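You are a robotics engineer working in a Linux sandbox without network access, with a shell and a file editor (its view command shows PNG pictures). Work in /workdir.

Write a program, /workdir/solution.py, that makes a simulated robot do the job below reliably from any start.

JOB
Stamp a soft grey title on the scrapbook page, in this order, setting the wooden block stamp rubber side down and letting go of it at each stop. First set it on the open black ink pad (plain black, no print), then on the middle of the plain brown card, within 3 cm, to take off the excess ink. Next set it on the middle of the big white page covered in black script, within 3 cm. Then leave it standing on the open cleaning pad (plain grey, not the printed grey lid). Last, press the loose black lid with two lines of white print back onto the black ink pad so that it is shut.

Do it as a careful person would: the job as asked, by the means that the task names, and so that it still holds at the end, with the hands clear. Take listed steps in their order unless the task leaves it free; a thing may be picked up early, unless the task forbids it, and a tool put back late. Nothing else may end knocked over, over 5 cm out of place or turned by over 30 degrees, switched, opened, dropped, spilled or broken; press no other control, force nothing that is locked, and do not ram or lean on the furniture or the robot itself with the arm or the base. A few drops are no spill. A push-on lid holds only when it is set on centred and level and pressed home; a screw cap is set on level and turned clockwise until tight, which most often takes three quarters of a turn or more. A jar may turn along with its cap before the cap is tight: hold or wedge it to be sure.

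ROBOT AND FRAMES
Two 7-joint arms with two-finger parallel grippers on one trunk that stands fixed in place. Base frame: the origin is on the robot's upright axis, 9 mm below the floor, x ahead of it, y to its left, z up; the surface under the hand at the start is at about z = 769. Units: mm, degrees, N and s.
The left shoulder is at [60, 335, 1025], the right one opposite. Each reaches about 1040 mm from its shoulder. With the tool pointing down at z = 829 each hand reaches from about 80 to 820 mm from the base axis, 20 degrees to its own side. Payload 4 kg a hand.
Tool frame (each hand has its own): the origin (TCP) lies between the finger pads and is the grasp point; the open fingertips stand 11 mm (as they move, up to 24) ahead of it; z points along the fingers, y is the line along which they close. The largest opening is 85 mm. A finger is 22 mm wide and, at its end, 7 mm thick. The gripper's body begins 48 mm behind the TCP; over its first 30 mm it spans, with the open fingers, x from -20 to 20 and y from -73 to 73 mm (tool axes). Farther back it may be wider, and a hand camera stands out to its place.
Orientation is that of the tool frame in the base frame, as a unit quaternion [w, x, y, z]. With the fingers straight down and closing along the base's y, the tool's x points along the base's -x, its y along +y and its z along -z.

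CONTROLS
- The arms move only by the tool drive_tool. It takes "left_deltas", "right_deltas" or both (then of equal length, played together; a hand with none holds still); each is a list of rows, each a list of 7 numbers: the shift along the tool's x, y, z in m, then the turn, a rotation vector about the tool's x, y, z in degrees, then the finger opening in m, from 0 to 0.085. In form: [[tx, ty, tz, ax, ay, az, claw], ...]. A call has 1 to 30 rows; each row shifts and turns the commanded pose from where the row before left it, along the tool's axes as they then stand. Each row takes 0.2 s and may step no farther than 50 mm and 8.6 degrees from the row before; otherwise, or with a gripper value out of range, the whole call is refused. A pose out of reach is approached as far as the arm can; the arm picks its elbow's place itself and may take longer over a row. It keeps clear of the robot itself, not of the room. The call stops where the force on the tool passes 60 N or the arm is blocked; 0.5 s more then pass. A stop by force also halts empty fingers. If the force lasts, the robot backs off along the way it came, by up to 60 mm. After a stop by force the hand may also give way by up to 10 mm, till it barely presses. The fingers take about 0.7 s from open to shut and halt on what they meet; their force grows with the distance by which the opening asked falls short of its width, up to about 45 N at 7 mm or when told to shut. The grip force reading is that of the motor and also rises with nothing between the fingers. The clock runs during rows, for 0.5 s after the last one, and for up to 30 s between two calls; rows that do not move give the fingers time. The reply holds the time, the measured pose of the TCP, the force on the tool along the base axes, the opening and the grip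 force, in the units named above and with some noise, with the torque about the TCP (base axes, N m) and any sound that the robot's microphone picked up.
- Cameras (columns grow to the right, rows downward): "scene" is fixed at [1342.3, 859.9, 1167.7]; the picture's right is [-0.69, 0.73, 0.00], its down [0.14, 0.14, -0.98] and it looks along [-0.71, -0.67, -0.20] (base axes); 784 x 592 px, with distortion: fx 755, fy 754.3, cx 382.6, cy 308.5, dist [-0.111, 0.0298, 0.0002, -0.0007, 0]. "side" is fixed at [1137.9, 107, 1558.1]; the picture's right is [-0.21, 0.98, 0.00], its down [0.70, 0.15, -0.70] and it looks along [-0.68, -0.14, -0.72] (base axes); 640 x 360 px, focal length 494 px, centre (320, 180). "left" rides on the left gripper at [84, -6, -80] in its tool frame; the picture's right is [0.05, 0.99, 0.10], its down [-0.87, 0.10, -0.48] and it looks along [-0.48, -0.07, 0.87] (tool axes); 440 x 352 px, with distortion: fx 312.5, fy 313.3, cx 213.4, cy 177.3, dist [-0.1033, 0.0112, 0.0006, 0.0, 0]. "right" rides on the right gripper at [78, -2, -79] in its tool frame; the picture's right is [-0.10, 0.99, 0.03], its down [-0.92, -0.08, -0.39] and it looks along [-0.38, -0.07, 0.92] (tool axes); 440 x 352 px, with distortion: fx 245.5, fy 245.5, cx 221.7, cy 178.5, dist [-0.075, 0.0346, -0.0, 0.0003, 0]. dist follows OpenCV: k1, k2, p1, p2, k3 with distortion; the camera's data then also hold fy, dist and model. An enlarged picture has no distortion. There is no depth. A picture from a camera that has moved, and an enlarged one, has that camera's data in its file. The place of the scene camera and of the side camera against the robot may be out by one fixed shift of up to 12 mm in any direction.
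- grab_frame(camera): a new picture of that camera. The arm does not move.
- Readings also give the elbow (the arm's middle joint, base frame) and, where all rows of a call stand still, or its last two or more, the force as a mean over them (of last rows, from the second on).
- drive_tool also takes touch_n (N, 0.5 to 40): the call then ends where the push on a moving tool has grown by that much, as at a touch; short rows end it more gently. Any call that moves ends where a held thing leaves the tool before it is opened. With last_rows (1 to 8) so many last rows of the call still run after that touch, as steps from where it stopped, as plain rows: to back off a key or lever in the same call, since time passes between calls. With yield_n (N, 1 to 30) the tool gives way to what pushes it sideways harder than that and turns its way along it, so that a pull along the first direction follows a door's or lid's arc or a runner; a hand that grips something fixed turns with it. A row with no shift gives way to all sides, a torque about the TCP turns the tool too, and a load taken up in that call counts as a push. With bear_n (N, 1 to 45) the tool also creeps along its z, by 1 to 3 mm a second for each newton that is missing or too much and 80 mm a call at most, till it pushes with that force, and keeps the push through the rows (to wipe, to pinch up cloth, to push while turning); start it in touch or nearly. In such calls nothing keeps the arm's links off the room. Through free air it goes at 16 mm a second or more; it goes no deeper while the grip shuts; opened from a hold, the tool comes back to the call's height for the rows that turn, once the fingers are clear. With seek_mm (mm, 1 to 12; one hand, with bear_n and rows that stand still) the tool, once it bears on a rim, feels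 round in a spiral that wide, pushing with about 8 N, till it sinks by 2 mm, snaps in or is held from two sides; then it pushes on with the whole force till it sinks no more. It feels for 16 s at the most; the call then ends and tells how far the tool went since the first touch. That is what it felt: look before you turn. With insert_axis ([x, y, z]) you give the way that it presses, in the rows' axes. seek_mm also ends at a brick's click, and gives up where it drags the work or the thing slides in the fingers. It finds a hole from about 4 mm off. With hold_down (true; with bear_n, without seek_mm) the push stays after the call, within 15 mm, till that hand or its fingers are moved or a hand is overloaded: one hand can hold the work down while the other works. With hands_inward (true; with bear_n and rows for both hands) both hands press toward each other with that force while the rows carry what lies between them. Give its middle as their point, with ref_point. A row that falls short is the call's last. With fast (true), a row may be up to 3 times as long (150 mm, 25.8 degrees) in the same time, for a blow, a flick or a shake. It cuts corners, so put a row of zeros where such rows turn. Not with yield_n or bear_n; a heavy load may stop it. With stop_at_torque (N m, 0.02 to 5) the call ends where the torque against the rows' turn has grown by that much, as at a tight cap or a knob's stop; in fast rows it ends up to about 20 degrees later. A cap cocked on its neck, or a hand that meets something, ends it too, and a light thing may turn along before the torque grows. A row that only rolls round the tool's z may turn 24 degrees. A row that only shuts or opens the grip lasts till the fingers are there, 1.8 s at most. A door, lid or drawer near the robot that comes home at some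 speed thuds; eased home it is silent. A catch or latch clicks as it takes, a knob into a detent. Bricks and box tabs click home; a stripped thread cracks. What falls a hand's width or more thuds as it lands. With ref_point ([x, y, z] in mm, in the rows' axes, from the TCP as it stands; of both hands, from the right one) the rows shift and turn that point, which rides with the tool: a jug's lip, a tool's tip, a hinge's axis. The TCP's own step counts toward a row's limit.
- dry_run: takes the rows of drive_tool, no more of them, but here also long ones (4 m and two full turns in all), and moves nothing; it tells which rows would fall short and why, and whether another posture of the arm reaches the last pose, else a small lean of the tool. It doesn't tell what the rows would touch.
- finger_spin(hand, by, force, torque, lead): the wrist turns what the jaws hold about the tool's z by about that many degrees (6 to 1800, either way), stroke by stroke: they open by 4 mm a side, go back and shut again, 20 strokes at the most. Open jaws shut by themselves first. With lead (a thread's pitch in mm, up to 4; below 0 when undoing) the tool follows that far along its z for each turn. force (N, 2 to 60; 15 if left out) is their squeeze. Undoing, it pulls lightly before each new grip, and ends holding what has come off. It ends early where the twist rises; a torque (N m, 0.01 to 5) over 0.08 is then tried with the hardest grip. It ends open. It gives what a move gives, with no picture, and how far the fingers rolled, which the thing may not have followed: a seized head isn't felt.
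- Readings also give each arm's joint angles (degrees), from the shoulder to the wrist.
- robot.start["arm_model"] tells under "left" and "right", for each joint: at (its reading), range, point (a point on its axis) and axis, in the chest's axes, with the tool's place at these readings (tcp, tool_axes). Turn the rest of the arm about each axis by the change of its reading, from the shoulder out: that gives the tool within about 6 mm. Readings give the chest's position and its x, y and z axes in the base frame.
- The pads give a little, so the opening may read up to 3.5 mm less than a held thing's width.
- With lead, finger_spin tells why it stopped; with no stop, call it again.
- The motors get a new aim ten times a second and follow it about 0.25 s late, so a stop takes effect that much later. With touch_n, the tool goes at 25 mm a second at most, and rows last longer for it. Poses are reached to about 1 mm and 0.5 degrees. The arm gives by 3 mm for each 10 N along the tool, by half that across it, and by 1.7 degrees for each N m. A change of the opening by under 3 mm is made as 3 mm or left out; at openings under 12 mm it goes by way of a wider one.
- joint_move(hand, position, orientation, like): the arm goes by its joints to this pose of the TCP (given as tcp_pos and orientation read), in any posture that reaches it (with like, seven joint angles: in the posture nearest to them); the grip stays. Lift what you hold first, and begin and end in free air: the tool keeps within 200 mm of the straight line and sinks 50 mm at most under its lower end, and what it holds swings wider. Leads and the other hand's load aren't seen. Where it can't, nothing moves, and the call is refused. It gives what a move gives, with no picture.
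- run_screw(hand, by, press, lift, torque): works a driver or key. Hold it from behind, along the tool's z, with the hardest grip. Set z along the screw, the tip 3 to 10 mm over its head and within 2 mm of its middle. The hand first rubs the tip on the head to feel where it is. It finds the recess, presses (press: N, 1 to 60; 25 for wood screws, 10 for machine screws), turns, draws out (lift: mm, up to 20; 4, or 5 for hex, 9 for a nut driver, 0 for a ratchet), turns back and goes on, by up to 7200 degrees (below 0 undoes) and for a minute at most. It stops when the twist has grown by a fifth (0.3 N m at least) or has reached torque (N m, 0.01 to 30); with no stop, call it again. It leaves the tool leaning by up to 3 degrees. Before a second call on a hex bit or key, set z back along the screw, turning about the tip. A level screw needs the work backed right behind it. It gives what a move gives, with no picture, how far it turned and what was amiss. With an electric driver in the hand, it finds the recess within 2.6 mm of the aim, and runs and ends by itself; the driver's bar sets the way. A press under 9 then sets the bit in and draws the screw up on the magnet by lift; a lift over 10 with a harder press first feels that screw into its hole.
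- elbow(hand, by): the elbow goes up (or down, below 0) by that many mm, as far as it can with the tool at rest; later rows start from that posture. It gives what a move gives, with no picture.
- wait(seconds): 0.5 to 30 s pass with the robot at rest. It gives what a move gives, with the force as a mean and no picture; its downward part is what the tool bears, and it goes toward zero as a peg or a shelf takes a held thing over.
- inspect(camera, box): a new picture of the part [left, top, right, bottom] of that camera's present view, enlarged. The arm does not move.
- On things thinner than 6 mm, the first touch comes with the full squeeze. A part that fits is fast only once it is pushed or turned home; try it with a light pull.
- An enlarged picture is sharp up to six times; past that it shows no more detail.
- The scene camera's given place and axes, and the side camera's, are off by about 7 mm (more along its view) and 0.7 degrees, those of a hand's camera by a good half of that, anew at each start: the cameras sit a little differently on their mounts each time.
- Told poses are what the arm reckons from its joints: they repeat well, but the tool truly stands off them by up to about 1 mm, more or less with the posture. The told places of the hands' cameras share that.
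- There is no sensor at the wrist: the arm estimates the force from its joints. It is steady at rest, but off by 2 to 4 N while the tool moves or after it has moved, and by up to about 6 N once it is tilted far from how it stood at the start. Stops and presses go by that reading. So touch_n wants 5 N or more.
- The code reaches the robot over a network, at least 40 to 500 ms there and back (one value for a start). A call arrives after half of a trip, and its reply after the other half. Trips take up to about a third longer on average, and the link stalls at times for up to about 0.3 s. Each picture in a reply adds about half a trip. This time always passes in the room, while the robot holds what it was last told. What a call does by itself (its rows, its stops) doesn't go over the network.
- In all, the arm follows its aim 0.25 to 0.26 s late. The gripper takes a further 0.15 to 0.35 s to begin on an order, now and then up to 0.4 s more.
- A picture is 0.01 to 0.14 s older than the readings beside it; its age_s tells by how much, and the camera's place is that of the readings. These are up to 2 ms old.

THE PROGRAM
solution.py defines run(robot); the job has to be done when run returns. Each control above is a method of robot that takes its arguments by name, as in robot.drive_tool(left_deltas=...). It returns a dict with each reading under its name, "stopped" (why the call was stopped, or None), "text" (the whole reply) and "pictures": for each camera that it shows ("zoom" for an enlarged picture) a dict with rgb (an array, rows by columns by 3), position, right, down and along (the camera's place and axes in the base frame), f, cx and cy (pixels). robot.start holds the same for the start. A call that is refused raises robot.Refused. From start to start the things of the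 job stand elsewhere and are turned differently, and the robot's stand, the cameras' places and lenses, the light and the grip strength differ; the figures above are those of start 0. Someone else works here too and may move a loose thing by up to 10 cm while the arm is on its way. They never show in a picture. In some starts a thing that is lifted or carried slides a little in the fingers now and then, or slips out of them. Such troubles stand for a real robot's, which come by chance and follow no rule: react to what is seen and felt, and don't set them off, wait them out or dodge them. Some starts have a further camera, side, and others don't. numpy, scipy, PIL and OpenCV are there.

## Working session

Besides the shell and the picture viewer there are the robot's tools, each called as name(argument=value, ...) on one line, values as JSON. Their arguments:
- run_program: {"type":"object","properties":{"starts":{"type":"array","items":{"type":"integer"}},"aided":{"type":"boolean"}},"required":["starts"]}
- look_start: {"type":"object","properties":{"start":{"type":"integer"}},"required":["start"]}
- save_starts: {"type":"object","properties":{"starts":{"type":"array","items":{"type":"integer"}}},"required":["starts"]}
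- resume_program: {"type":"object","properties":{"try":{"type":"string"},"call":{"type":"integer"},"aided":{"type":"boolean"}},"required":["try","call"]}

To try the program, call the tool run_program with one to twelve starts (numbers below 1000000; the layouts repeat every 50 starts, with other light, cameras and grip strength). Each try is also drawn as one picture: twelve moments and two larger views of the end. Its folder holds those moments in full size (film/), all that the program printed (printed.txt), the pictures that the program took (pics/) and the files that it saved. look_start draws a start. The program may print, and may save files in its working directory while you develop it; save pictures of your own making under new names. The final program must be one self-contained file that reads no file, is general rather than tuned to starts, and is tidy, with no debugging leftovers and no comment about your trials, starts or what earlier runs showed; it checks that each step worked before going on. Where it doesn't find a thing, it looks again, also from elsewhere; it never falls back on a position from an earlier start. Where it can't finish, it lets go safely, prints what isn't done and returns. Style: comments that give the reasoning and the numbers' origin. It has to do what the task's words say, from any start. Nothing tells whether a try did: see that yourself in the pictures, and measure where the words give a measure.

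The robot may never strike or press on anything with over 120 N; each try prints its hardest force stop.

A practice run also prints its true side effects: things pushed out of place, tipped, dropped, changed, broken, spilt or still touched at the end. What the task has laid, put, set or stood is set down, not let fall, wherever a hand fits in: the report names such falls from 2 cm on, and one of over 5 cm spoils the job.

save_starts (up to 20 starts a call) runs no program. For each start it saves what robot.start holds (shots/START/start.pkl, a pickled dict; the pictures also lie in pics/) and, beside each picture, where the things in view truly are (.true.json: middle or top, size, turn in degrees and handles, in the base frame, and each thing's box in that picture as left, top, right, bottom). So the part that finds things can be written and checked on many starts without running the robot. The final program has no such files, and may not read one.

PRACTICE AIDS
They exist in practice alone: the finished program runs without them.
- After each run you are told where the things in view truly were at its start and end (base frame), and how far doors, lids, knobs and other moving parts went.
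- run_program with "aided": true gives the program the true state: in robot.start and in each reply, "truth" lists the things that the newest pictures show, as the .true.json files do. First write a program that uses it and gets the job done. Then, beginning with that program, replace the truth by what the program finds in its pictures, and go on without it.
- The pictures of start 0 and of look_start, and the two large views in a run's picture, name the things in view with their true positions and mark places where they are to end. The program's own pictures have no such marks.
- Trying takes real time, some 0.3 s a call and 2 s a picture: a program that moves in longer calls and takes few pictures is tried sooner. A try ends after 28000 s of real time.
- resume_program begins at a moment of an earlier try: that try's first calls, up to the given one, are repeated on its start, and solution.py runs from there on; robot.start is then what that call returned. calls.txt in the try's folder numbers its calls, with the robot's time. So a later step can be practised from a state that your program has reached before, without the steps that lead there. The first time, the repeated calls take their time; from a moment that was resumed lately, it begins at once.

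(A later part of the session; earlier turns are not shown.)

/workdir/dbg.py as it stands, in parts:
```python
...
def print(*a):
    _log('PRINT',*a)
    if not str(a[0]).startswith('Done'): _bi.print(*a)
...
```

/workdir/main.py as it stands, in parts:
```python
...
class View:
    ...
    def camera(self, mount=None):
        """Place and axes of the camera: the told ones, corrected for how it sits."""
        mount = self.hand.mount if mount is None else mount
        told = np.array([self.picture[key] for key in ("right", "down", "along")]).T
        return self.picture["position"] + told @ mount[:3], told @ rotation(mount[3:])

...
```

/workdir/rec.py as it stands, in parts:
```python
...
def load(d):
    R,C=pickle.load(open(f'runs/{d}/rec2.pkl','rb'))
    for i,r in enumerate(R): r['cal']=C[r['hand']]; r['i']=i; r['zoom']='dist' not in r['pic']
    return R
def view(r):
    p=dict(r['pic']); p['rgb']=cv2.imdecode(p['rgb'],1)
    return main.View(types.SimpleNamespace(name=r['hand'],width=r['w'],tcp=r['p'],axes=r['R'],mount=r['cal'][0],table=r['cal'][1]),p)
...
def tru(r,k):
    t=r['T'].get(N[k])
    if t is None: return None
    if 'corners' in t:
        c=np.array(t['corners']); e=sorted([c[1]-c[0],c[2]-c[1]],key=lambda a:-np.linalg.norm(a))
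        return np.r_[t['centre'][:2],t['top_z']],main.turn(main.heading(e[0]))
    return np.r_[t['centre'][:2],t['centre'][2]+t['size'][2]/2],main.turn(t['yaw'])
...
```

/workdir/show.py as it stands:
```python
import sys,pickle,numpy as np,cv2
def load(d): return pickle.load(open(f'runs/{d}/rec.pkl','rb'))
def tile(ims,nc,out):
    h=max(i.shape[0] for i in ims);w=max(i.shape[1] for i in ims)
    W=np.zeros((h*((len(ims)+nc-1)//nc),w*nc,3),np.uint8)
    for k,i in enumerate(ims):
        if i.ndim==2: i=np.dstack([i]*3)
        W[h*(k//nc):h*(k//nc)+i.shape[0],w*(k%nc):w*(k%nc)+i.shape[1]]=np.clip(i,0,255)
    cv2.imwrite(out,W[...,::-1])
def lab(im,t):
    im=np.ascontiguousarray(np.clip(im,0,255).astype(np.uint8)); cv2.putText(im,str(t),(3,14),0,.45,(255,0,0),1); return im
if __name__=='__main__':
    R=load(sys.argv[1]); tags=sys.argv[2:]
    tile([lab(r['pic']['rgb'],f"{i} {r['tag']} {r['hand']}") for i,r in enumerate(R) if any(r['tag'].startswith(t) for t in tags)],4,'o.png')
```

```bash
cd /workdir && cat dbg.py rec.py ed.py mk.sh; ls runs
```

```text
# ======== test wrapper
import pickle as _pk, time as _tm, builtins as _bi
_LOG=[];_REC=[];_T={};_TAG=['']
_N={'stamp':'road trip stamp','ink pad':'black ink pad','black lid':'black ink pad lid','brown card':'kraft card','page':'script scrapbook page','cleaning pad':'stamp cleaning pad'}
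np.set_printoptions(suppress=True,linewidth=200,precision=2)
def _log(*a): _LOG.append(' '.join(str(x) for x in a))
def print(*a):
    _log('PRINT',*a)
    if not str(a[0]).startswith('Done'): _bi.print(*a)
def _truth(r):
    t=r.get('truth'); t=t['things'] if isinstance(t,dict) else t
    for x in t or []:
        o=_T.get(x['name'])
        if o and 'pennant' not in x['name'] and (np.linalg.norm(np.subtract(o['centre'],x['centre']))>1.8 or abs(o.get('tilt',0)-x.get('tilt',0))>2): _log('      MOVED',x['name'],o['centre'],o.get('yaw'),'->',x['centre'],x.get('yaw'),x.get('tilt'))
        _T[x['name']]=x
def _err(name,top,axes):
    t=_T.get(_N.get(name))
    if not t or top is None: return ''
    c=np.r_[t['centre'][:2],t['top_z'] if 'top_z' in t else t['centre'][2]+t['size'][2]/2]
    return f"ERR {top-c} yaw {wrap(heading(axes[:,0])-t['yaw'],180) if 'yaw' in t else 0:.1f} tilt {tilt(axes):.1f}/{t.get('tilt')}"
class _Robot:
    def __init__(s,r): s.r=r; s.start=r.start; s.Refused=r.Refused; _truth(r.start); s.n=0
    def __getattr__(s,k):
        def f(**kw):
            r=getattr(s.r,k)(**kw); s.n+=1
            if k in('drive_tool','joint_move'):
                h=kw.get('hand') or ('left' if 'left_deltas' in kw else 'right'); A=Rotation.from_quat(np.roll(r[h+'_orientation'],-1)).as_matrix()
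                ex={a:b for a,b in r.items() if not a.startswith(('left_','right_','left joints','right joints','chest','text','pictures','truth','time','stopped'))}
                _log('   ',s.n,r['time'],k[0],h,len(kw.get(h+'_deltas',[])),r[h+'_tcp_pos'],round(tool_yaw(A)),round(np.degrees(np.arctan2(A[2,0],-A[2,2]))),'F',r[h+'_force'],'w',r[h+'_width'],'q',np.round(r[h+'_joint angles']).astype(int),[a for a in kw if 'deltas' not in a] or '',(r['stopped'] or '')[:70],ex or '')
            _truth(r); return r
        return f
_vi=View.__init__
def _v(s,hand,pic):
    _vi(s,hand,pic); p=dict(pic); p['rgb']=cv2.imencode('.png',np.asarray(pic['rgb'],np.uint8))[1]
    _REC.append(dict(tag=_TAG[0],hand=hand.name,pic=p,w=hand.width,p=hand.tcp,R=hand.axes,T={k:_T[k] for k in _N.values() if k in _T},holds=hand.holds,known={t.name:(t.top,t.axes) for t in _JOB[0].blocks+[_JOB[0].page]})); s.id=len(_REC)-1
View.__init__=_v
def _wrap(o,n,fmt,tag=None):
    f=o[n] if isinstance(o,dict) else getattr(o,n)
    def g(*a,**k):
        if tag: _TAG[0]=tag(*a,**k)
        r=f(*a,**k); m=fmt(r,*a,**k)
        if m: _log(n.upper(),m)
        return r
    if isinstance(o,dict): o[n]=g
    else: setattr(o,n,g)
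_G=globals()
_wrap(Job,'see',lambda r,s,h,t,*a,**k:f"{t.name} {r} #{len(_REC)-1} {t.top} {'' if t.top is None else (round(t.yaw,1),round(t.top[2]-h.table,1),round(tilt(t.axes),1))} {_err(t.name,t.top,t.axes)}".replace('np.float64',''),lambda s,h,t,*a,**k:'see '+t.name)
_wrap(Job,'survey',lambda *a:'',lambda *a:'survey')
_wrap(Job,'search_page',lambda r,s:f"{s.page.top} {_err('page',s.page.top,s.page.axes)}",lambda *a:'page')
_wrap(Job,'calibrate',lambda r,s,h,v:f"{h.name} {r} {h.mount} {h.table:.1f} true {_T.get('script scrapbook page',{}).get('top_z')}",lambda *a:'calib')
_wrap(Job,'plan',lambda r,s,t,g,*a,**k:r and f"{t.name}>{g.name} {r.cost:.1f} {r.hand.name} q{r.quarter} lean {r.lean}")
_wrap(Job,'seat_in_hand',lambda r,s,h,t,seat,*a,**k:f"#{len(_REC)-1} {r[0]} d {r[0]-seat[0]} {rotation_vector(r[1]@seat[1].T)} {_err(t.name,h.tcp+h.axes@r[0],h.axes@r[1])}",lambda s,h,t,*a,**k:'held '+t.name)
_wrap(Job,'lid_gap',lambda r,*a:f"{r:.2f}")
_wrap(Face,'search',lambda r,s,v,*a:f"  #{v.id} {r[0]:.2f}")
_wrap(Face,'refine',lambda r,s,v,*a:f"  #{v.id} {r[0]:.2f}")
_wrap(_G,'spot',lambda r,v,ts:len(ts)==1 and f"  #{v.id} {[(round(a,2),b.round().tolist()) for a,b,c in r[ts[0]][:3]]}")
_wrap(_G,'outline',lambda r,v,top,axes,*a,**k:f"  #{v.id} {axes.T@(r[0]-top)} {heading((axes.T@r[1])[:,0]):.2f}")
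_JOB=[]
def run(robot):
    t=_tm.process_time()
    try:
        _JOB[:]=[Job(_Robot(robot))]; _JOB[0].run()
    except Exception:
        import traceback; print(traceback.format_exc())
    _log('CPU',round(_tm.process_time()-t),'pics',len(_REC))
    open('log.txt','w').write('\n'.join(_LOG)+'\n'); _pk.dump((_REC,{h.name:(h.mount,h.table) for h in _JOB[0].hands}),open('rec2.pkl','wb'))
import pickle,numpy as np,cv2,sys,types
import main
from show import tile,lab
np.set_printoptions(suppress=True,linewidth=200,precision=2)
N={'stamp':'road trip stamp','ink pad':'black ink pad','black lid':'black ink pad lid','brown card':'kraft card','page':'script scrapbook page','cleaning pad':'stamp cleaning pad'}
def load(d):
    R,C=pickle.load(open(f'runs/{d}/rec2.pkl','rb'))
    for i,r in enumerate(R): r['cal']=C[r['hand']]; r['i']=i; r['zoom']='dist' not in r['pic']
    return R
def view(r):
    p=dict(r['pic']); p['rgb']=cv2.imdecode(p['rgb'],1)
    return main.View(types.SimpleNamespace(name=r['hand'],width=r['w'],tcp=r['p'],axes=r['R'],mount=r['cal'][0],table=r['cal'][1]),p)
def job():
    s=pickle.load(open('shots/0/start.pkl','rb')); return main.Job(types.SimpleNamespace(start=s))
def tru(r,k):
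    t=r['T'].get(N[k])
    if t is None: return None
    if 'corners' in t:
        c=np.array(t['corners']); e=sorted([c[1]-c[0],c[2]-c[1]],key=lambda a:-np.linalg.norm(a))
        return np.r_[t['centre'][:2],t['top_z']],main.turn(main.heading(e[0]))
    return np.r_[t['centre'][:2],t['centre'][2]+t['size'][2]/2],main.turn(t['yaw'])
if __name__=='__main__':
    R=load(sys.argv[1]); ids=[j for a in sys.argv[2:] for j in (range(int(a.split('-')[0]),int(a.split('-')[-1])+1))]
    tile([lab((lambda v:(v.rgb-8)*np.dstack([1+0*v.free,1+0*v.free,2-v.free]))(view(R[i])),f"{i} {R[i]['tag']}") for i in ids],4,'o.png')
OLD=['009_start%d'%i for i in (1,26,17,2,19,21,13,28,33,10)]+['006_start14']
def load_old(d):
    R=pickle.load(open(f'runs/{d}/rec.pkl','rb')); M,Z=pickle.load(open('cal.pkl','rb'))[d]
    for i,r in enumerate(R): r['cal']=M[r['hand']],Z[r['hand']]; r['i']=i; r['zoom']='dist' not in r['pic']; r['pic']['rgb']=cv2.imencode('.png',r['pic']['rgb'])[1]
    return R
def ed(*pairs,f='main.py'):
    s=open(f).read()
    for a,b in zip(pairs[::2],pairs[1::2]):
        assert s.count(a)==1,(s.count(a),a)
        s=s.replace(a,b)
    open(f,'w').write(s)
def between(a,b,new,f='main.py'):
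    s=open(f).read(); assert s.count(a)==1,(s.count(a),a); i=s.index(a); j=s.index(b,i+1)
    open(f,'w').write(s[:i]+new+s[j:])
cat main.py dbg.py $1 > solution.py
003_start0
004_start0
005_start0
006_start1
006_start14
006_start17
006_start26
007_start14
008_start14
009_start1
009_start10
009_start13
009_start17
009_start19
009_start2
009_start21
009_start26
009_start28
009_start33
010_start13
011_start1
012_start1
```

```bash
cd /workdir && sed -n 320,600p main.py
```

```text
        likeness[thing] = np.float32(like)
    seen = cv2.erode(np.uint8(seen), np.ones((3, 3)))
    across, along = np.array([-0.5, -0.5, 0, 0.5, 0.5]), np.ones(7) / 7
    found = {thing: [] for thing in things}
    for yaw in range(0, 90, 5):
        colours, visible, edges = turned(image, yaw), turned(seen, yaw) > 0, []
        for kernels in ((across, along), (along, across)):
            change = np.sqrt(cv2.transform(cv2.sepFilter2D(colours, -1, *kernels) ** 2,
                                           np.ones((1, 3))))
            edges.append(np.where(visible, change / (change + 0.4), np.float32(0.1)))
        for thing, quarter in product(things, (0, 1)):
            a, b = (int(round(thing.size[i] * scale[thing] / step / 2))
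                    for i in (quarter, 1 - quarter))
            ex, ey = cv2.blur(edges[0], (1, 2 * b - 3)), cv2.blur(edges[1], (2 * a - 3, 1))
            sides = np.roll(ex, a, 1) * np.roll(ex, -a, 1) * np.roll(ey, b, 0) * np.roll(ey, -b, 0)
            scores = (np.sqrt(np.sqrt(abs(sides)))
                      * cv2.blur(turned(likeness[thing], yaw), (2 * a - 1, 2 * b - 1)))
            for _ in range(3):
                _, score, _, (x, y) = cv2.minMaxLoc(scores)
                cv2.circle(scores, (x, y), min(a, b), 0, -1)
                place = middle + turn(yaw) @ [x - n // 2, y - n // 2, 0] * step
                found[thing].append((score, camera + (place - camera) / scale[thing],
                                     turn(yaw + 90 * quarter)))
    return {thing: distinct(found[thing], thing) for thing in things}


def distinct(places, thing):
    """The best of each cluster of places; half the needed score is still worth a better look."""
    kept = []
    for place in sorted(places, key=lambda place: -place[0]):
        if place[0] > thing.least / 2 and all(apart(place[1], other[1]) > 35 for other in kept):
            kept.append(place)
    return kept


def print_fits(view, thing, top, axes):
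    """Whether the face has as many lines of print as the thing; that tells pads from lids."""
    dark = thing.ink < 0  # the stamp's word fills its top; on the others, keep off the rim
    size = np.subtract(thing.size[:2], (8, 1) if dark else (16, 11))
    grey, seen = view.sample(view.grey, grid(top, axes, size, 0.5))
    grey = blur(-grey if dark else grey, 1.2)
    strokes = cv2.morphologyEx(grey, cv2.MORPH_TOPHAT, np.ones((27, 1))) * seen  # under 14 mm tall
    by_row = gaussian_filter1d(np.percentile(strokes, 80, axis=1), 3)
    return len(find_peaks(by_row, prominence=abs(thing.ink), distance=20)[0]) == thing.lines


def outline(view, top, axes, size, sign, reach=4.0):
    """Fit a rectangle of about the given size to the edges near it; gives its top and axes.

    sign is 1 where it gets lighter outward, -1 darker, 0 for any change of colour. Opposite
    edges are sought as a pair, or a shadow beside one would pass for it. With sign 1 the walls
    are as dark as the top, so where the camera sees a wall, the edge is at its foot.
    """
    step, camera = 0.1, view.camera()[0]
    image = blur(np.log(view.rgb + 12), 0.8)
    play, n = int(0.02 * size[0] / step), int(reach / step)  # sizes may be 4 % off
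    for turns in (np.arange(-4, 4.1, 1), np.arange(-0.6, 0.61, 0.15)):
        fits = []
        for trial in (axes @ turn(angle) for angle in turns):
            sides = []
            for k in range(4):
                side = trial @ turn(90 * k)
                middle = top + side[:, 0] * size[k % 2] / 2
                if sign > 0 and (camera - middle) @ side[:, 0] > 0:
                    middle = middle - side[:, 2] * size[2]
                strip = (2 * (n + play) * step, 0.8 * size[1 - k % 2])  # the corners are round
                values, seen = view.sample(image, grid(middle, side, strip, step))
                change = ((np.gradient(values, axis=1) * seen[..., None]).sum(0)
                          / np.maximum(seen.sum(0), len(seen) / 3)[:, None])
                sides.append(sign * change.sum(1) if sign else np.linalg.norm(change, axis=1))
            for grown in range(2 * play + 1):
                part = slice(grown, grown + 2 * n + 1)
                pairs = [sides[k][part] + sides[k + 2][part][::-1] for k in (0, 1)]
                shift = np.r_[np.argmax(pairs, 1) - n, 0] * step
                fits.append((np.max(pairs, 1).sum(), top + trial @ shift, trial))
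        _, top, axes = max(fits, key=lambda fit: fit[0])
    return top, axes


class Face:
    """The print on a thing's top, learned from one view to find the thing in others."""
    COARSE, FINE = 0.8, 0.25

    def __init__(self, view, thing, size):
        self.size, self.sign = np.array(size, float), np.sign(thing.ink).item()
        self.scale = 1.0  # true size over learned size, which is true distance over measured one
        self.coarse = self.strokes(view, thing.top, thing.axes, size, self.COARSE)
        self.fine = self.strokes(view, thing.top, thing.axes, size, self.FINE)

    def strokes(self, view, top, axes, size, step):
        """Only what is as thin as print, at even contrast: edges and shadows drop out."""
        grey, seen = view.sample(blur(view.grey, 0.5 * step / view.pixel_size(top)),
                                 grid(top, axes, size, step))
        pen = np.ones((int(2 / step + 5) | 1,) * 2)  # 2 mm for a stroke, and five steps of blur
        ink = cv2.morphologyEx(blur(self.sign * grey, 1), cv2.MORPH_TOPHAT, pen)
        ink = blur(ink, 0.7) - blur(ink, 4)
        return ink / np.sqrt(blur(ink ** 2, 6) + 0.04 ** 2) * seen  # grain stays under 0.04

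    def search(self, view, top, axes, reach, turns):
        """The best (correlation, top, axes) within the plane of the given pose."""
        span = 2 * reach + np.linalg.norm(self.size)
        image, fits = self.strokes(view, top, axes, (span, span), self.COARSE), []
        for angle in turns:
            score, shift = best_match(turned(image, angle), self.coarse)
            trial = axes @ turn(angle)
            fits.append((score, top + trial @ shift * self.COARSE, trial))
        return max(fits, key=lambda fit: fit[0])

    def refine(self, view, top, axes):
        """From a pose within 3 mm, (correlation, top, axes) with the height and the tilt."""
        step, half = self.FINE, 16  # patches of 8 mm, about one letter
        local = grid(np.zeros(3), np.eye(3), self.size, step)
        rows, columns = self.fine.shape
        inked = [at for at in product(range(half, rows - half, 8), range(half, columns - half, 8))
                 if window(self.fine, *at, half).std() > 0.55]
        camera, normal = view.camera()[0], axes[:, 2]
        top = camera + (top - camera) / self.scale
        for reach in (12, 6, 3, 3):
            image = self.strokes(view, top, axes, self.size + 2 * reach * step, step)
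            marks, places = [], []
            for i, j in inked:
                score, shift = best_match(window(image, i + reach, j + reach, half + reach),
                                          window(self.fine, i, j, half))
                if score > 0.6:
                    marks.append(local[i, j])
                    places.append(top + axes @ (local[i, j] + shift * step))
            if len(marks) < 10:
                return 0, top, axes
            seen = view.rays(np.array(places))

            def gaps(x):
                trial = rotation(x[3:]) @ axes
                rays = view.rays(top + x[:3] + np.array(marks) @ trial.T)
                # Seen from straight above a slight tilt hardly shows, so lean on the expected one.
                return np.r_[(rays * seen[:, 2:] / rays[:, 2:] - seen)[:, :2].ravel(),
                             trial[:, 2] - normal]

            x = least_squares(gaps, np.zeros(6), loss="soft_l1", f_scale=0.1).x
            top, axes = top + x[:3], rotation(x[3:]) @ axes
        image = self.strokes(view, top, axes, self.size, step)
        score = cv2.matchTemplate(image, self.fine, cv2.TM_CCOEFF_NORMED)[0, 0]
        return score, camera + (top - camera) * self.scale, axes

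    def settle(self, view, top, z):
        """Where a known height tells the distance better than the print's size, go by that."""
        camera = view.camera()[0]
        ratio = (z - camera[2]) / (top[2] - camera[2])
        self.scale *= ratio
        return camera + (top - camera) * ratio


# ---------------------------------------------------------------- one arm

class Hand:
    # The arm's links as its model gives them: shoulder to elbow, to wrist, to TCP.
    UPPER, FORE, TOOL = 420.0, 314.0, 309.5

    def __init__(self, robot, name, readings):
        self.robot, self.name, self.readings = robot, name, readings
        self.side = 1 if name == "left" else -1
        self.shoulder = np.array([60, 335 * self.side, 1025.0])
        self.opening = OPEN
        self.mount, self.table = np.zeros(6), TABLE_ABOUT
        self.holds = None    # the width of what is held
        self.heard = ""
        self.posture = None  # the joint angles at its resting place
        picture = readings["pictures"][name]
        self.eye = self.axes.T @ (picture["position"] - self.tcp)
        self.gaze = self.axes.T @ picture["along"]

    def read(self, key):
        return np.array(self.readings[f"{self.name}_{key}"], float)

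    @property
    def tcp(self):
        return self.read("tcp_pos")

    @property
    def axes(self):
        return Rotation.from_quat(np.roll(self.read("orientation"), -1)).as_matrix()

    @property
    def width(self):
        return float(self.read("width"))

    def strain(self, tcp, yaw, lean):
        """How awkward a pose is: about 0 if easy, inf if out of reach. Takes arrays of angles."""
        y, t = np.broadcast_arrays(np.radians(yaw), np.radians(lean))
        along = np.stack([np.sin(t) * np.cos(y), np.sin(t) * np.sin(y), -np.cos(t)], -1)
        wrist = tcp - self.TOOL * along - self.shoulder
        reach = np.linalg.norm(wrist, axis=-1)
        twist = abs(yaw - heading(tcp - self.shoulder))
        # With the elbow up, the triangle of the links gives the forearm's slope. A tool in line
        # with the forearm is singular: the wrist flips there, and runs into its limits later.
        cosine = (self.FORE ** 2 + reach ** 2 - self.UPPER ** 2) / (2 * self.FORE * reach)
        slope = np.arccos(np.clip(cosine, -1, 1)) - np.arcsin(wrist[..., 2] / reach)
        swing = y - np.arctan2(wrist[..., 1], wrist[..., 0])
        bend = np.degrees(np.arccos(np.cos(slope) * np.sin(t) * np.cos(swing)
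                                    + np.sin(slope) * np.cos(t)))
        cost = ((np.maximum(reach - 680, 0) / 15) ** 2 + (np.maximum(340 - reach, 0) / 30) ** 2
                + (np.maximum(22 - bend, 0) / 9) ** 2 + (twist / 70) ** 4)
        # The elbow's range of 2 to 145 degrees spans 243 to 734 mm; keep inside that.
        return np.where((reach > 275) & (reach < 726) & (twist < 110), cost, np.inf)

    def drive(self, rows, **guard):
        """Play rows; gives why they were stopped, or None."""
        for first in range(0, len(rows), 30):
            reply = self.robot.drive_tool(**{f"{self.name}_deltas": rows[first:first + 30]}, **guard)
            self.readings.update(reply)
            self.heard += str(reply.get("heard") or "")
            if self.holds and self.width < self.holds - 5:  # the pads give by 3.5 mm at most
                self.holds = None
                raise Retry("it slipped out of the fingers")
            if reply["stopped"]:
                return reply["stopped"]
        return None

    def rows(self, tcp, axes, step, ease):
        """Rows along a straight line. The heading turns by way of the front, and at first over
        the inner side: that is where the last joint has its range."""
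        start = wrap(tool_yaw(self.axes) + 20 * self.side) - 20 * self.side
        swing = tool_yaw(axes) - start
        rest = rotation_vector((turn(swing) @ self.axes).T @ axes)
        # Eased rows peak at 1.5 times their mean, and a row may turn by 8.6 degrees.
        count = int(max(np.linalg.norm(tcp - self.tcp) / step,
                        (abs(swing) + np.linalg.norm(rest)) / 5.5)) + 1
        rows, place, frame = [], self.tcp, self.axes
        for t in np.arange(1, count + 1) / count:
            t = t * t * (3 - 2 * t) if ease else t
            new_place = self.tcp + (tcp - self.tcp) * t
            new_frame = turn(swing * t) @ self.axes @ rotation(rest * t)
            rows.append(np.r_[frame.T @ (new_place - place) / 1000,
                              rotation_vector(frame.T @ new_frame), self.opening / 1000].tolist())
            place, frame = new_place, new_frame
        return rows

    def still(self, count):
        return [[0.0] * 6 + [float(self.opening) / 1000]] * count

    def go(self, tcp, axes=None, step=30, within=3.0):
        """Move through free air, correcting until it is that near. True if it got there."""
        axes = self.axes if axes is None else axes
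        for _ in range(4):
            stopped = self.drive(self.rows(tcp, axes, step, True) + self.still(2))
            if stopped and "left the tool" not in stopped:
                raise Retry(f"the {self.name} arm was stopped on its way")
            if np.linalg.norm(tcp - self.tcp) < within:
                break
        return np.linalg.norm(tcp - self.tcp) < 3 and tilt(self.axes.T @ axes) < 2

    def reach(self, tcp, axes, **how):
        if not self.go(tcp, axes, **how):
            raise Retry(f"the {self.name} arm doesn't reach the place")

    def lower(self, z, step=1.2):
        """Go down to a height, or until something is touched. True if it was."""
        tcp = np.r_[self.tcp[:2], z]
        return bool(self.drive(self.rows(tcp, self.axes, step, False), touch_n=TOUCH))

    def rise(self, height):
        if self.tcp[2] < self.table + height - 5:
            self.go(np.r_[self.tcp[:2], self.table + height], step=15)

    def open(self, width):
        self.opening = min(width, OPEN)
        self.drive(self.still(3))

    def viewpoint(self, point, height, axes):
        """The TCP at that height from which the camera looks straight at the point."""
        eye, gaze = axes @ self.eye, axes @ self.gaze
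        return point - eye - gaze * (point[2] - self.table - height - eye[2]) / gaze[2]

    def aim(self, point, height, twist=0, lean=25):
        """Point the camera at a point from the easy pose nearest to the one wished for.
        The camera is tilted by about 25 degrees, so with that lean it looks straight down."""
        options = []
        for share, angle in product(np.linspace(0, 1, 8), range(-10, 71, 5)):
            yaw = heading(point - self.shoulder) + twist * share
            axes = tool_axes(yaw, angle)
            tcp = self.viewpoint(point, height, axes)
            wish = ((angle - lean) / 15) ** 2 + (twist * (1 - share) / 25) ** 2
```

```bash
cd /workdir && sed -n 600,865p main.py
```

```text
            wish = ((angle - lean) / 15) ** 2 + (twist * (1 - share) / 25) ** 2
            options.append((wish + 2 * self.strain(tcp, yaw, angle), tcp, axes))
        cost, tcp, axes = min(options, key=lambda option: option[0])
        if np.isfinite(cost):
            self.rise(height)
            self.go(tcp, axes)

    def look(self):
        return View(self, self.robot.grab_frame(camera=self.name)["pictures"][self.name])

    def zoom(self, view, points):
        """An enlarged picture of the part of the present view that holds these points."""
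        whole = np.array(view.grey.shape[::-1])
        pixels = np.clip(view.project(points), 0, whole)
        size = whole * np.clip((np.ptp(pixels, axis=0) / whole).max(), 1 / 6, 1)  # sharp up to 6 times
        corner = np.clip((pixels.min(0) + pixels.max(0) - size) / 2, 0, whole - size)
        box = [int(round(value)) for value in (*corner, *(corner + size))]
        return View(self, self.robot.inspect(camera=self.name, box=box)["pictures"]["zoom"])

    def rest(self):
        """Go high and to its own side, out of the other arm's way, and untwist the arm there."""
        place, axes = np.array([500, 540 * self.side, TABLE_ABOUT + SURVEY]), tool_axes(0, 15)
        if np.linalg.norm(self.tcp - place) > 10:
            self.rise(WIDE)
            self.go(place, axes)
        if self.posture is None:
            self.posture = self.read("joint angles").tolist()
        elif self.twisted():
            try:
                self.readings.update(self.robot.joint_move(
                    hand=self.name, position=self.tcp.tolist(),
                    orientation=self.read("orientation").tolist(), like=self.posture))
            except self.robot.Refused:
                pass  # it still works as it is, with less room to turn

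    def twisted(self):
        """Whether a rolling joint has used up more than half of its 175 degrees."""
        return abs(self.read("joint angles")[2::2]).max() > 100


# ---------------------------------------------------------------- the job

# quarter: the hand's heading less the thing's, in quarter turns; an odd one grips its length.
Plan = namedtuple("Plan", "cost hand quarter lean")


class Job:
    def __init__(self, robot):
        self.robot = robot
        readings = dict(robot.start)
        self.hands = [Hand(robot, name, readings) for name in ("left", "right")]
        # Craft sizes: 3 x 2 inch pads, a 4 x 3 inch card, a 12 inch page. Against white, black
        # shows about a fifth as bright (log -1.6) and grey felt half (-0.6); wood and kraft
        # paper have 1.5 times as much red as blue (0.4 to 0.5). The glossy lid varies the most.
        self.stamp = Thing("stamp", (44, 24, 26), (-0.15, 0.38, -0.15), (0.3, 0.17, 0.18), 0.22, 1, -0.2)
        self.pad = Thing("ink pad", (74, 50, 12), (-1.6, 0, 0), (0.6, 0.27, 0.2), 0.45, 0, 0.14)
        self.lid = Thing("black lid", (79, 55, 8), (-1.5, 0, 0), (0.7, 0.27, 0.2), 0.42, 2, 0.3)
        self.card = Thing("brown card", (102, 76, 0), (-0.45, 0.48, -0.1), (0.35, 0.18, 0.18), 0.3, 0, 0.08)
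        self.cleaner = Thing("cleaning pad", (73, 49, 12), (-0.6, -0.1, 0), (0.3, 0.18, 0.18), 0.3, 0, 0.06)
        self.page = Thing("page", (305, 305, 0), least=0.7, ink=-1)
        self.blocks = [self.card, self.cleaner, self.lid, self.pad, self.stamp]
        self.map = None
        self.leads = {}  # for each thing, the places where the last survey may have seen it

    # ------------------------------------------------------------ finding things

    def use(self, hand):
        """Clear the other arm away; only one works over the table at a time."""
        for other in self.hands:
            if other is not hand or hand.twisted():
                other.rest()
        return hand

    def nearest_hand(self, point):
        """The hand with the shorter way: its reach counts, and a little where it now is."""
        return self.use(min(self.hands, key=lambda hand: apart(hand.shoulder, point)
                            + 0.3 * apart(hand.tcp, point)))

    def survey(self, shift):
        views = []
        for hand in self.hands:
            self.use(hand).rise(WIDE)
            for x, y, lean in ((500, 470, 25), (500, 150, 25), (760, 150, 36), (760, 470, 36)):
                hand.go(np.array([x + shift, y * hand.side + shift, hand.table + SURVEY]),
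                        tool_axes(0, lean))
                views.append(hand.look())
        return views

    def note_leads(self, views):
        places = {thing: [] for thing in self.blocks}
        for view in views:
            for thing, found in spot(view, self.blocks).items():
                # From this far, glare or blur may hide the print, so it only ranks the places.
                places[thing] += [(score * (1 if print_fits(view, thing, top, axes) else 0.6), top)
                                  for score, top, axes in found]
        self.leads = {thing: [top for _, top in distinct(places[thing], thing)[:3]]
                      for thing in self.blocks}

    def calibrate(self, hand, survey):
        """Look at the script from many sides. Turns show the camera's offset, leans tell it
        from the table's height, and the far-apart survey views show its roll."""
        self.use(hand)
        toward = (hand.shoulder - self.page.top) * [1, 1, 0]
        distance = np.linalg.norm(toward)
        point = self.page.top + toward / distance * np.clip(distance - 560, -60, 90)  # easy reach
        views = []
        for height, twist, lean in ((200, 0, 25), (CLOSE, -70, 5), (CLOSE, -60, 45), (CLOSE, 0, -10),
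                                    (CLOSE, 60, 45), (CLOSE, 70, 5), (CLOSE, 0, 15)):
            hand.aim(point, height, twist, lean)
            views.append(hand.look())
        if fit_mount(hand, views + [view for view in survey if view.hand is hand], point):
            return True
        hand.mount, hand.table = np.zeros(6), TABLE_ABOUT
        return False

    def get_ready(self):
        for hand in self.hands:
            hand.rest()
        for shift in (0, 60, -60):
            views = self.survey(shift)
            if TableMap(views).find(self.page) and all(self.calibrate(hand, views)
                                                       for hand in self.hands):
                break
        else:
            raise GiveUp("the page wasn't seen well enough to calibrate the cameras on it")
        self.map = TableMap(views)
        self.note_leads(views)
        for thing in [self.page] + self.blocks:
            self.search(thing)

    def search_page(self):
        """Measure the page from over its corners, and learn the script in its middle."""
        page = self.page
        for shift in (None, None, 0, 60):
            if shift is not None:
                TableMap(self.survey(shift)).find(page)
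            hand, before, views = self.nearest_hand(page.top), page.top, []
            for k in range(4):
                hand.aim(before + page.axes @ turn(90 * k) @ [70, 70, 0], SURVEY)
                views.append(hand.look())
            if TableMap(views).find(page) and apart(page.top, before) < 40:
                page.face = Face(views[-1], page, (110, 110))
                return
        raise GiveUp("the page wasn't found")

    def search(self, thing, *places):
        """Find a thing with an empty hand: where it may be, then all over the table."""
        if thing is self.page:
            return self.search_page()
        places = [*places, thing.top] if thing.top is not None else self.leads[thing]
        for shift in (None, 60, -60):
            if shift is not None:
                self.note_leads(self.survey(shift))
                places = self.leads[thing]
            # Glare and the arm's shadow move with the camera, so look from three sides.
            for place, offset in product(places, ([0, 0, 0], [70, 30, 0], [-70, -30, 0])):
                hand = self.nearest_hand(place)
                hand.aim(place + offset, WIDE)
                if self.see(hand, thing):
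                    return None
        raise GiveUp(f"the {thing.name} wasn't found")

    def see(self, hand, thing, cover=None):
        """Look for a thing from where the hand is, and note its pose. cover: what may hide it."""
        def uncovered(view):
            if cover:
                view.hide(corners(cover.top, cover.axes, cover.size, 2))
            return view

        view = uncovered(hand.look())
        if thing.face:
            return self.follow(view, thing)
        for score, top, axes in spot(view, [thing])[thing][:3]:
            if score < thing.least:
                break
            close = uncovered(hand.zoom(view, corners(top, axes, thing.size, 9)))
            # What stands on it hides a part, and its shadow would pass for print.
            under = cover and apart(cover.top, top) < 30 and apart(thing.top, top) < 30
            in_sight = close.sample(close.grey, grid(top, axes, thing.size, 2))[1].mean()
            if under or (in_sight > 0.8 and print_fits(close, thing, top, axes)):
                thing.top, thing.axes = self.measure(close, thing, top, axes)
                if thing.lines:
                    thing.face = Face(close, thing, np.round(np.multiply(thing.size[:2], 0.85)))
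                return True
        return False

    def measure(self, view, thing, top, axes):
        if thing in (self.pad, self.cleaner):
            # The raised felt has a dark seam all round, where no cast shadow can mislead.
            return outline(view, top, axes, (70, 46, 0), -1)
        return outline(view, top, axes, thing.size, 1 if thing is self.lid else 0)

    def follow(self, view, thing):
        """Find a thing by its learned print."""
        if thing is self.page:  # its words repeat, so only a match close by can be trusted
            score, top, axes = thing.face.search(view, thing.top, thing.axes, 5, np.arange(-9, 10, 1.5))
            if score > 0.4:
                thing.top, thing.axes = np.r_[top[:2], view.hand.table], axes
            return score > 0.4
        middle, radius = view.field()
        score, top, axes = max(
            (thing.face.search(view, middle + UP * (thing.size[2] + under), np.eye(3),
                               min(radius, 260) - 30, range(0, 360, 5))
             for under in (0, self.pad.size[2])), key=lambda fit: fit[0])
        if score < 0.5:
            return False
        close = view.hand.zoom(view, corners(top, axes, thing.size, 5))
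        score, top, axes = thing.face.refine(close, top, axes)
        if score < 0.55:  # the page's script can pass the coarse match, but not the fine one
            return False
        for under in (0, self.pad.size[2]) if thing is self.stamp else (0,):
            z = view.hand.table + under + thing.size[2]
            if abs(top[2] - z) < 4.5 and tilt(axes) < LEVEL:
                top, axes = thing.face.settle(view, top, z), turn(heading(axes[:, 0]))
        thing.top, thing.axes = top, axes
        return True

    def check(self, hand, thing):
        """Look closely at a thing that the hand has just left."""
        hand.rise(CLOSE)
        hand.opening = OPEN
        for ahead in (0, 35, -35):
            point = thing.top + turn(tool_yaw(hand.axes)) @ [ahead, 0, 0]
            hand.go(hand.viewpoint(point, CLOSE, hand.axes))
            if self.see(hand, thing):
                return
        raise Retry(f"the {thing.name} isn't where it was left")

    # ------------------------------------------------------------ choosing a grip

    def effort(self, hand, point, yaw, lean):
        """Strain of working at a point, more where a leaning hand lies low over clutter."""
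        back = -np.stack([np.cos(np.radians(yaw)), np.sin(np.radians(yaw)), 0 * yaw], -1)
        slope = np.radians(max(lean, 1))
        low = (90 + 45 / np.sin(slope)) * np.tan(slope)  # so far back it is under a mug's height
        clutter = sum(self.map.clutter_at(point + back * way) for way in np.arange(80, low, 30))
        return hand.strain(point + UP * 25, yaw, lean) + 1.5 * clutter

    def way_to_set(self, hand, thing, target, quarter, lean):
        """The cost and the hand's heading of the best way to set the thing on the target."""
        angles = np.arange(0, 360, 180 if thing is self.lid else 10)
        yaws = wrap(target.yaw + angles + 90 * quarter)
        costs = (self.effort(hand, target.top, yaws, lean)
                 + ((yaws - wrap(thing.yaw + 90 * quarter)) / 150) ** 2)
        if target.size[2]:  # lengthwise, the stamp has the most felt around it
            costs += np.minimum((wrap(angles, 180) / 30) ** 2, 4)
        return costs.min(), yaws[costs.argmin()]

    def plan(self, thing, target, failed):
        """Hand, grip and lean that do for both ends: the lean stays, to keep the thing level."""
        plans = []
        for hand, quarter, lean in product(self.hands, range(4), range(4, 63, 3)):
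            cost = self.effort(hand, thing.top, wrap(thing.yaw + 90 * quarter), lean)
            if np.isfinite(cost):
                cost += self.way_to_set(hand, thing, target, quarter, lean)[0]
                # The stamp sits best by its long sides; the lid, crosswise, hides the least.
                cost += 1.5 * (quarter % 2 == (thing is self.stamp))
                cost += ((lean - 20) / 18) ** 2 + apart(hand.tcp, thing.top) / 600
                plans.append(Plan(cost + 2 * failed[hand, quarter], hand, quarter, lean))
        plans = [plan for plan in plans if np.isfinite(plan.cost)]
        if not plans:
            raise GiveUp(f"no arm reaches both the {thing.name} and the {target.name}")
        return min(plans, key=lambda plan: plan.cost)

    # ------------------------------------------------------------ moving things
```

```bash
cd /workdir && grep -n "SEE ink pad\|OUTLINE\|SEE black lid" runs/012_start1/log.txt | head -60; python3 rec.py 012_start1 34 40 81 82
```

```text
41:OUTLINE   #27 [ 0.22 -0.29  0.  ] 2.55
45:OUTLINE   #29 [ 0.37 -0.81  0.  ] -1.55
49:OUTLINE   #32 [-0.04 -2.1   0.  ] -0.55
50:SEE black lid True #32 [833.34  -7.45 773.7 ] ((89.4), (8.0), (0.0)) ERR [ 1.34  0.55 -0.3 ] yaw -0.6 tilt 0.0/0
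53:OUTLINE   #34 [ 1.88 -1.33  0.  ] -1.30
54:SEE ink pad True #34 [730.2  -29.31 777.7 ] ((58.7), (12.0), (0.0)) ERR [ 1.2   0.69 -0.3 ] yaw -0.3 tilt 0.0/0
57:OUTLINE   #36 [ 1.23 -0.96  0.  ] 2.30
79:OUTLINE   #40 [ 0.79 -0.61  0.  ] -1.30
80:SEE ink pad True #40 [729.75 -30.01 777.7 ] ((58.7), (12.0), (0.0)) ERR [ 0.75 -0.01 -0.3 ] yaw -0.3 tilt 0.0/0
124:OUTLINE   #50 [0.23 0.59 0.  ] -2.55
146:OUTLINE   #58 [0.48 0.33 0.  ] 2.55
215:OUTLINE   #72 [0.52 0.48 0.  ] -1.70
245:SEE black lid True #80 [833.23  -7.37 773.7 ] ((89.5), (8.0), (0.0)) ERR [ 1.23  0.63 -0.3 ] yaw -0.5 tilt 0.0/0
256:OUTLINE   #82 [-1.69  0.33  0.  ] -1.15
257:SEE ink pad True #82 [728.19 -30.12 777.7 ] ((58.8), (12.0), (0.0)) ERR [-0.81 -0.12 -0.3 ] yaw -0.2 tilt 0.0/0
260:OUTLINE   #84 [ 0.1 -0.1  0. ] 0.00
269:OUTLINE   #86 [ 0.1 -0.1 -0. ] 0.00
286:SEE black lid True #88 [726.7  -26.47 785.56] ((58.4), (19.9), (7.0)) ERR [ 0.7  -0.47  0.56] yaw -0.6 tilt 7.0/7
294:SEE black lid True #90 [726.45 -26.3  785.8 ] ((58.4), (20.1), (6.5)) ERR [ 0.45 -0.3   0.8 ] yaw -0.6 tilt 6.5/7
304:SEE black lid True #92 [724.25 -26.15 785.74] ((58.5), (18.7), (7.4)) ERR [-1.75 -0.15  0.74] yaw -0.5 tilt 7.4/7
316:OUTLINE   #94 [-0.61  2.72  0.  ] -2.30
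317:SEE ink pad True #94 [728.14 -25.69 779.04] ((57.7), (12.0), (0.0)) ERR [-2.86  0.31  1.04] yaw -0.3 tilt 0.0/0
320:OUTLINE   #96 [ 0.1 -0.1  0. ] -0.00
329:OUTLINE   #98 [ 0.2 -1.6 -0. ] 0.00
349:SEE black lid True #100 [723.43 -27.41 785.68] ((58.1), (18.6), (7.5)) ERR [-1.57  0.59  0.68] yaw 0.1 tilt 7.5/7
357:SEE black lid True #102 [723.45 -27.59 785.2 ] ((58.1), (18.2), (7.5)) ERR [-1.55  0.41  0.2 ] yaw 0.1 tilt 7.5/7
365:SEE black lid True #104 [723.45 -27.49 785.65] ((58.2), (18.6), (7.5)) ERR [-1.55  0.51  0.65] yaw 0.2 tilt 7.5/7
378:OUTLINE   #106 [-1.7   0.13  0.  ] -0.55
379:SEE ink pad True #106 [727.37 -27.12 779.04] ((59.4), (12.0), (0.0)) ERR [-2.63  0.88  1.04] yaw 0.4 tilt 0.0/0
382:OUTLINE   #108 [ 0.1 -0.1 -0. ] -0.15
391:OUTLINE   #110 [ 0.2 -1.7 -0. ] 0.00
413:SEE black lid True #112 [725.92 -24.38 785.89] ((59.1), (18.8), (7.4)) ERR [-1.08  0.62  0.89] yaw 0.1 tilt 7.4/7
421:SEE black lid True #114 [725.82 -24.91 785.39] ((59.1), (18.3), (7.3)) ERR [-1.18  0.09  0.39] yaw 0.1 tilt 7.3/7
430:SEE black lid True #116 [727.42 -25.08 785.63] ((58.9), (19.9), (6.7)) ERR [ 0.42 -0.08  0.63] yaw -0.1 tilt 6.7/7
443:OUTLINE   #118 [2.28 0.36 0.  ] 4.15
444:SEE ink pad True #118 [729.53 -24.99 777.7 ] ((59.2), (12.0), (0.0)) ERR [-1.47  0.01 -0.3 ] yaw 0.2 tilt 0.0/0
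447:OUTLINE   #120 [0.6 0.1 0. ] 0.00
456:OUTLINE   #122 [0.3 0.  0. ] 0.00
475:SEE black lid True #124 [727.39 -26.8  783.54] ((60.5), (17.8), (3.6)) ERR [0.39 0.2  0.54] yaw -0.5 tilt 3.6/4
495:SEE black lid True #126 [730.29 -25.51 783.5 ] ((60.1), (17.8), (3.8)) ERR [ 1.29 -0.51  0.5 ] yaw 0.1 tilt 3.8/4
503:SEE black lid True #128 [730.13 -25.2  783.72] ((60.2), (18.0), (3.4)) ERR [ 1.13 -0.2   0.72] yaw 0.2 tilt 3.4/4
525:SEE black lid True #130 [732.46 -25.44 783.47] ((60.1), (17.8), (3.7)) ERR [ 0.46 -0.44  0.47] yaw 0.1 tilt 3.7/4
533:SEE black lid True #132 [732.49 -25.29 783.78] ((60.1), (18.1), (3.5)) ERR [ 0.49 -0.29  0.78] yaw 0.1 tilt 3.5/4
555:SEE black lid True #134 [733.62 -24.83 783.64] ((60.0), (17.9), (3.8)) ERR [0.62 0.17 0.64] yaw 0.0 tilt 3.8/4
563:SEE black lid True #136 [733.9  -24.81 783.74] ((60.0), (18.0), (3.3)) ERR [0.9  0.19 0.74] yaw 0.0 tilt 3.3/4
585:SEE black lid True #138 [727.75 -25.07 781.23] ((60.2), (15.5), (0.2)) ERR [ 0.75 -0.07  0.23] yaw 0.2 tilt 0.2/0
```

View /workdir/o.png

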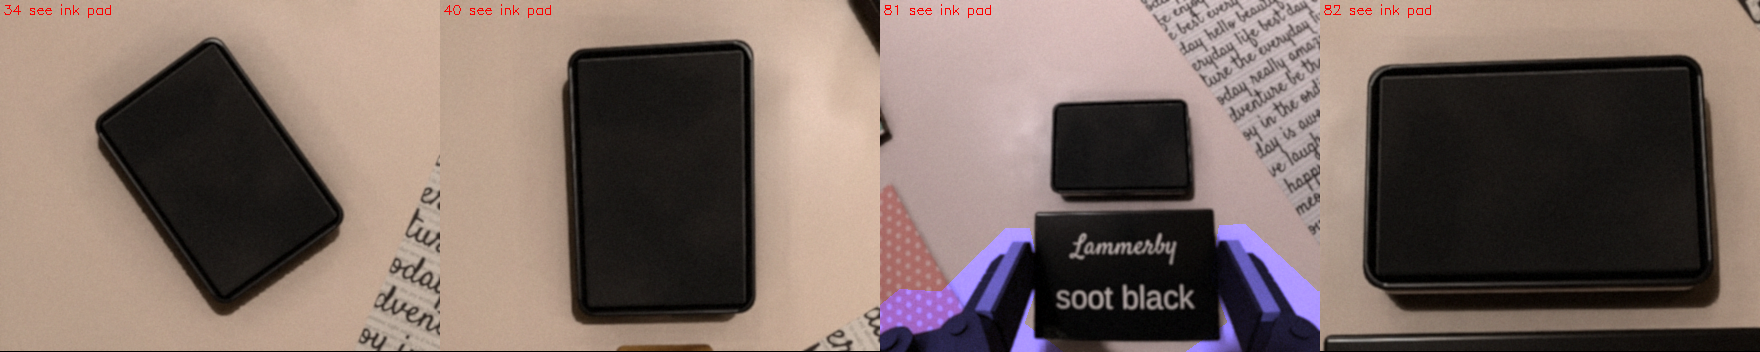

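```bash
cd /workdir && cat > t1.py <<'E'
from rec import *
R=load('012_start1')
ims=[]
for i in (40,82,94,106,118,34):
    v=view(R[i]); g=np.log(v.rgb.mean(2)); g=np.clip((g-2.2)/(4.6-2.2),0,1)*255
    ims.append(lab(cv2.resize(np.dstack([g]*3),None,fx=1.5,fy=1.5,interpolation=cv2.INTER_CUBIC),str(i)))
    t=tru(R[i],'ink pad'); print(i,R[i]['hand'],(v.camera()[0]-t[0])@t[1],R[i]['T']['black ink pad'])
tile(ims,3,'o.png')
E
python3 t1.py
```

```text
40 right [-16.6   -1.96 151.79] {'name': 'black ink pad', 'centre': [729.0, -30.0, 772.0], 'size': [76.0, 52.0, 12.0], 'yaw': 59.0, 'tilt': 0, 'foot_top_z': [766.0, 778.0]}
82 right [ -1.15  39.63 144.76] {'name': 'black ink pad', 'centre': [729.0, -30.0, 772.0], 'size': [76.0, 52.0, 12.0], 'yaw': 59.0, 'tilt': 0, 'foot_top_z': [766.0, 778.0]}
94 left [ -2.04   7.03 142.5 ] {'name': 'black ink pad', 'centre': [731.0, -26.0, 772.0], 'size': [76.0, 52.0, 12.0], 'yaw': 58.0, 'tilt': 0, 'foot_top_z': [766.0, 778.0]}
106 left [  4.04   9.13 141.59] {'name': 'black ink pad', 'centre': [730.0, -28.0, 772.0], 'size': [76.0, 52.0, 12.0], 'yaw': 59.0, 'tilt': 0, 'foot_top_z': [766.0, 778.0]}
118 right [-36.07   0.76 139.99] {'name': 'black ink pad', 'centre': [731.0, -25.0, 772.0], 'size': [76.0, 52.0, 12.0], 'yaw': 59.0, 'tilt': 0, 'foot_top_z': [766.0, 778.0]}
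34 right [-10.26 -15.37 323.63] {'name': 'black ink pad', 'centre': [729.0, -30.0, 772.0], 'size': [76.0, 52.0, 12.0], 'yaw': 59.0, 'tilt': 0, 'foot_top_z': [766.0, 778.0]}
```

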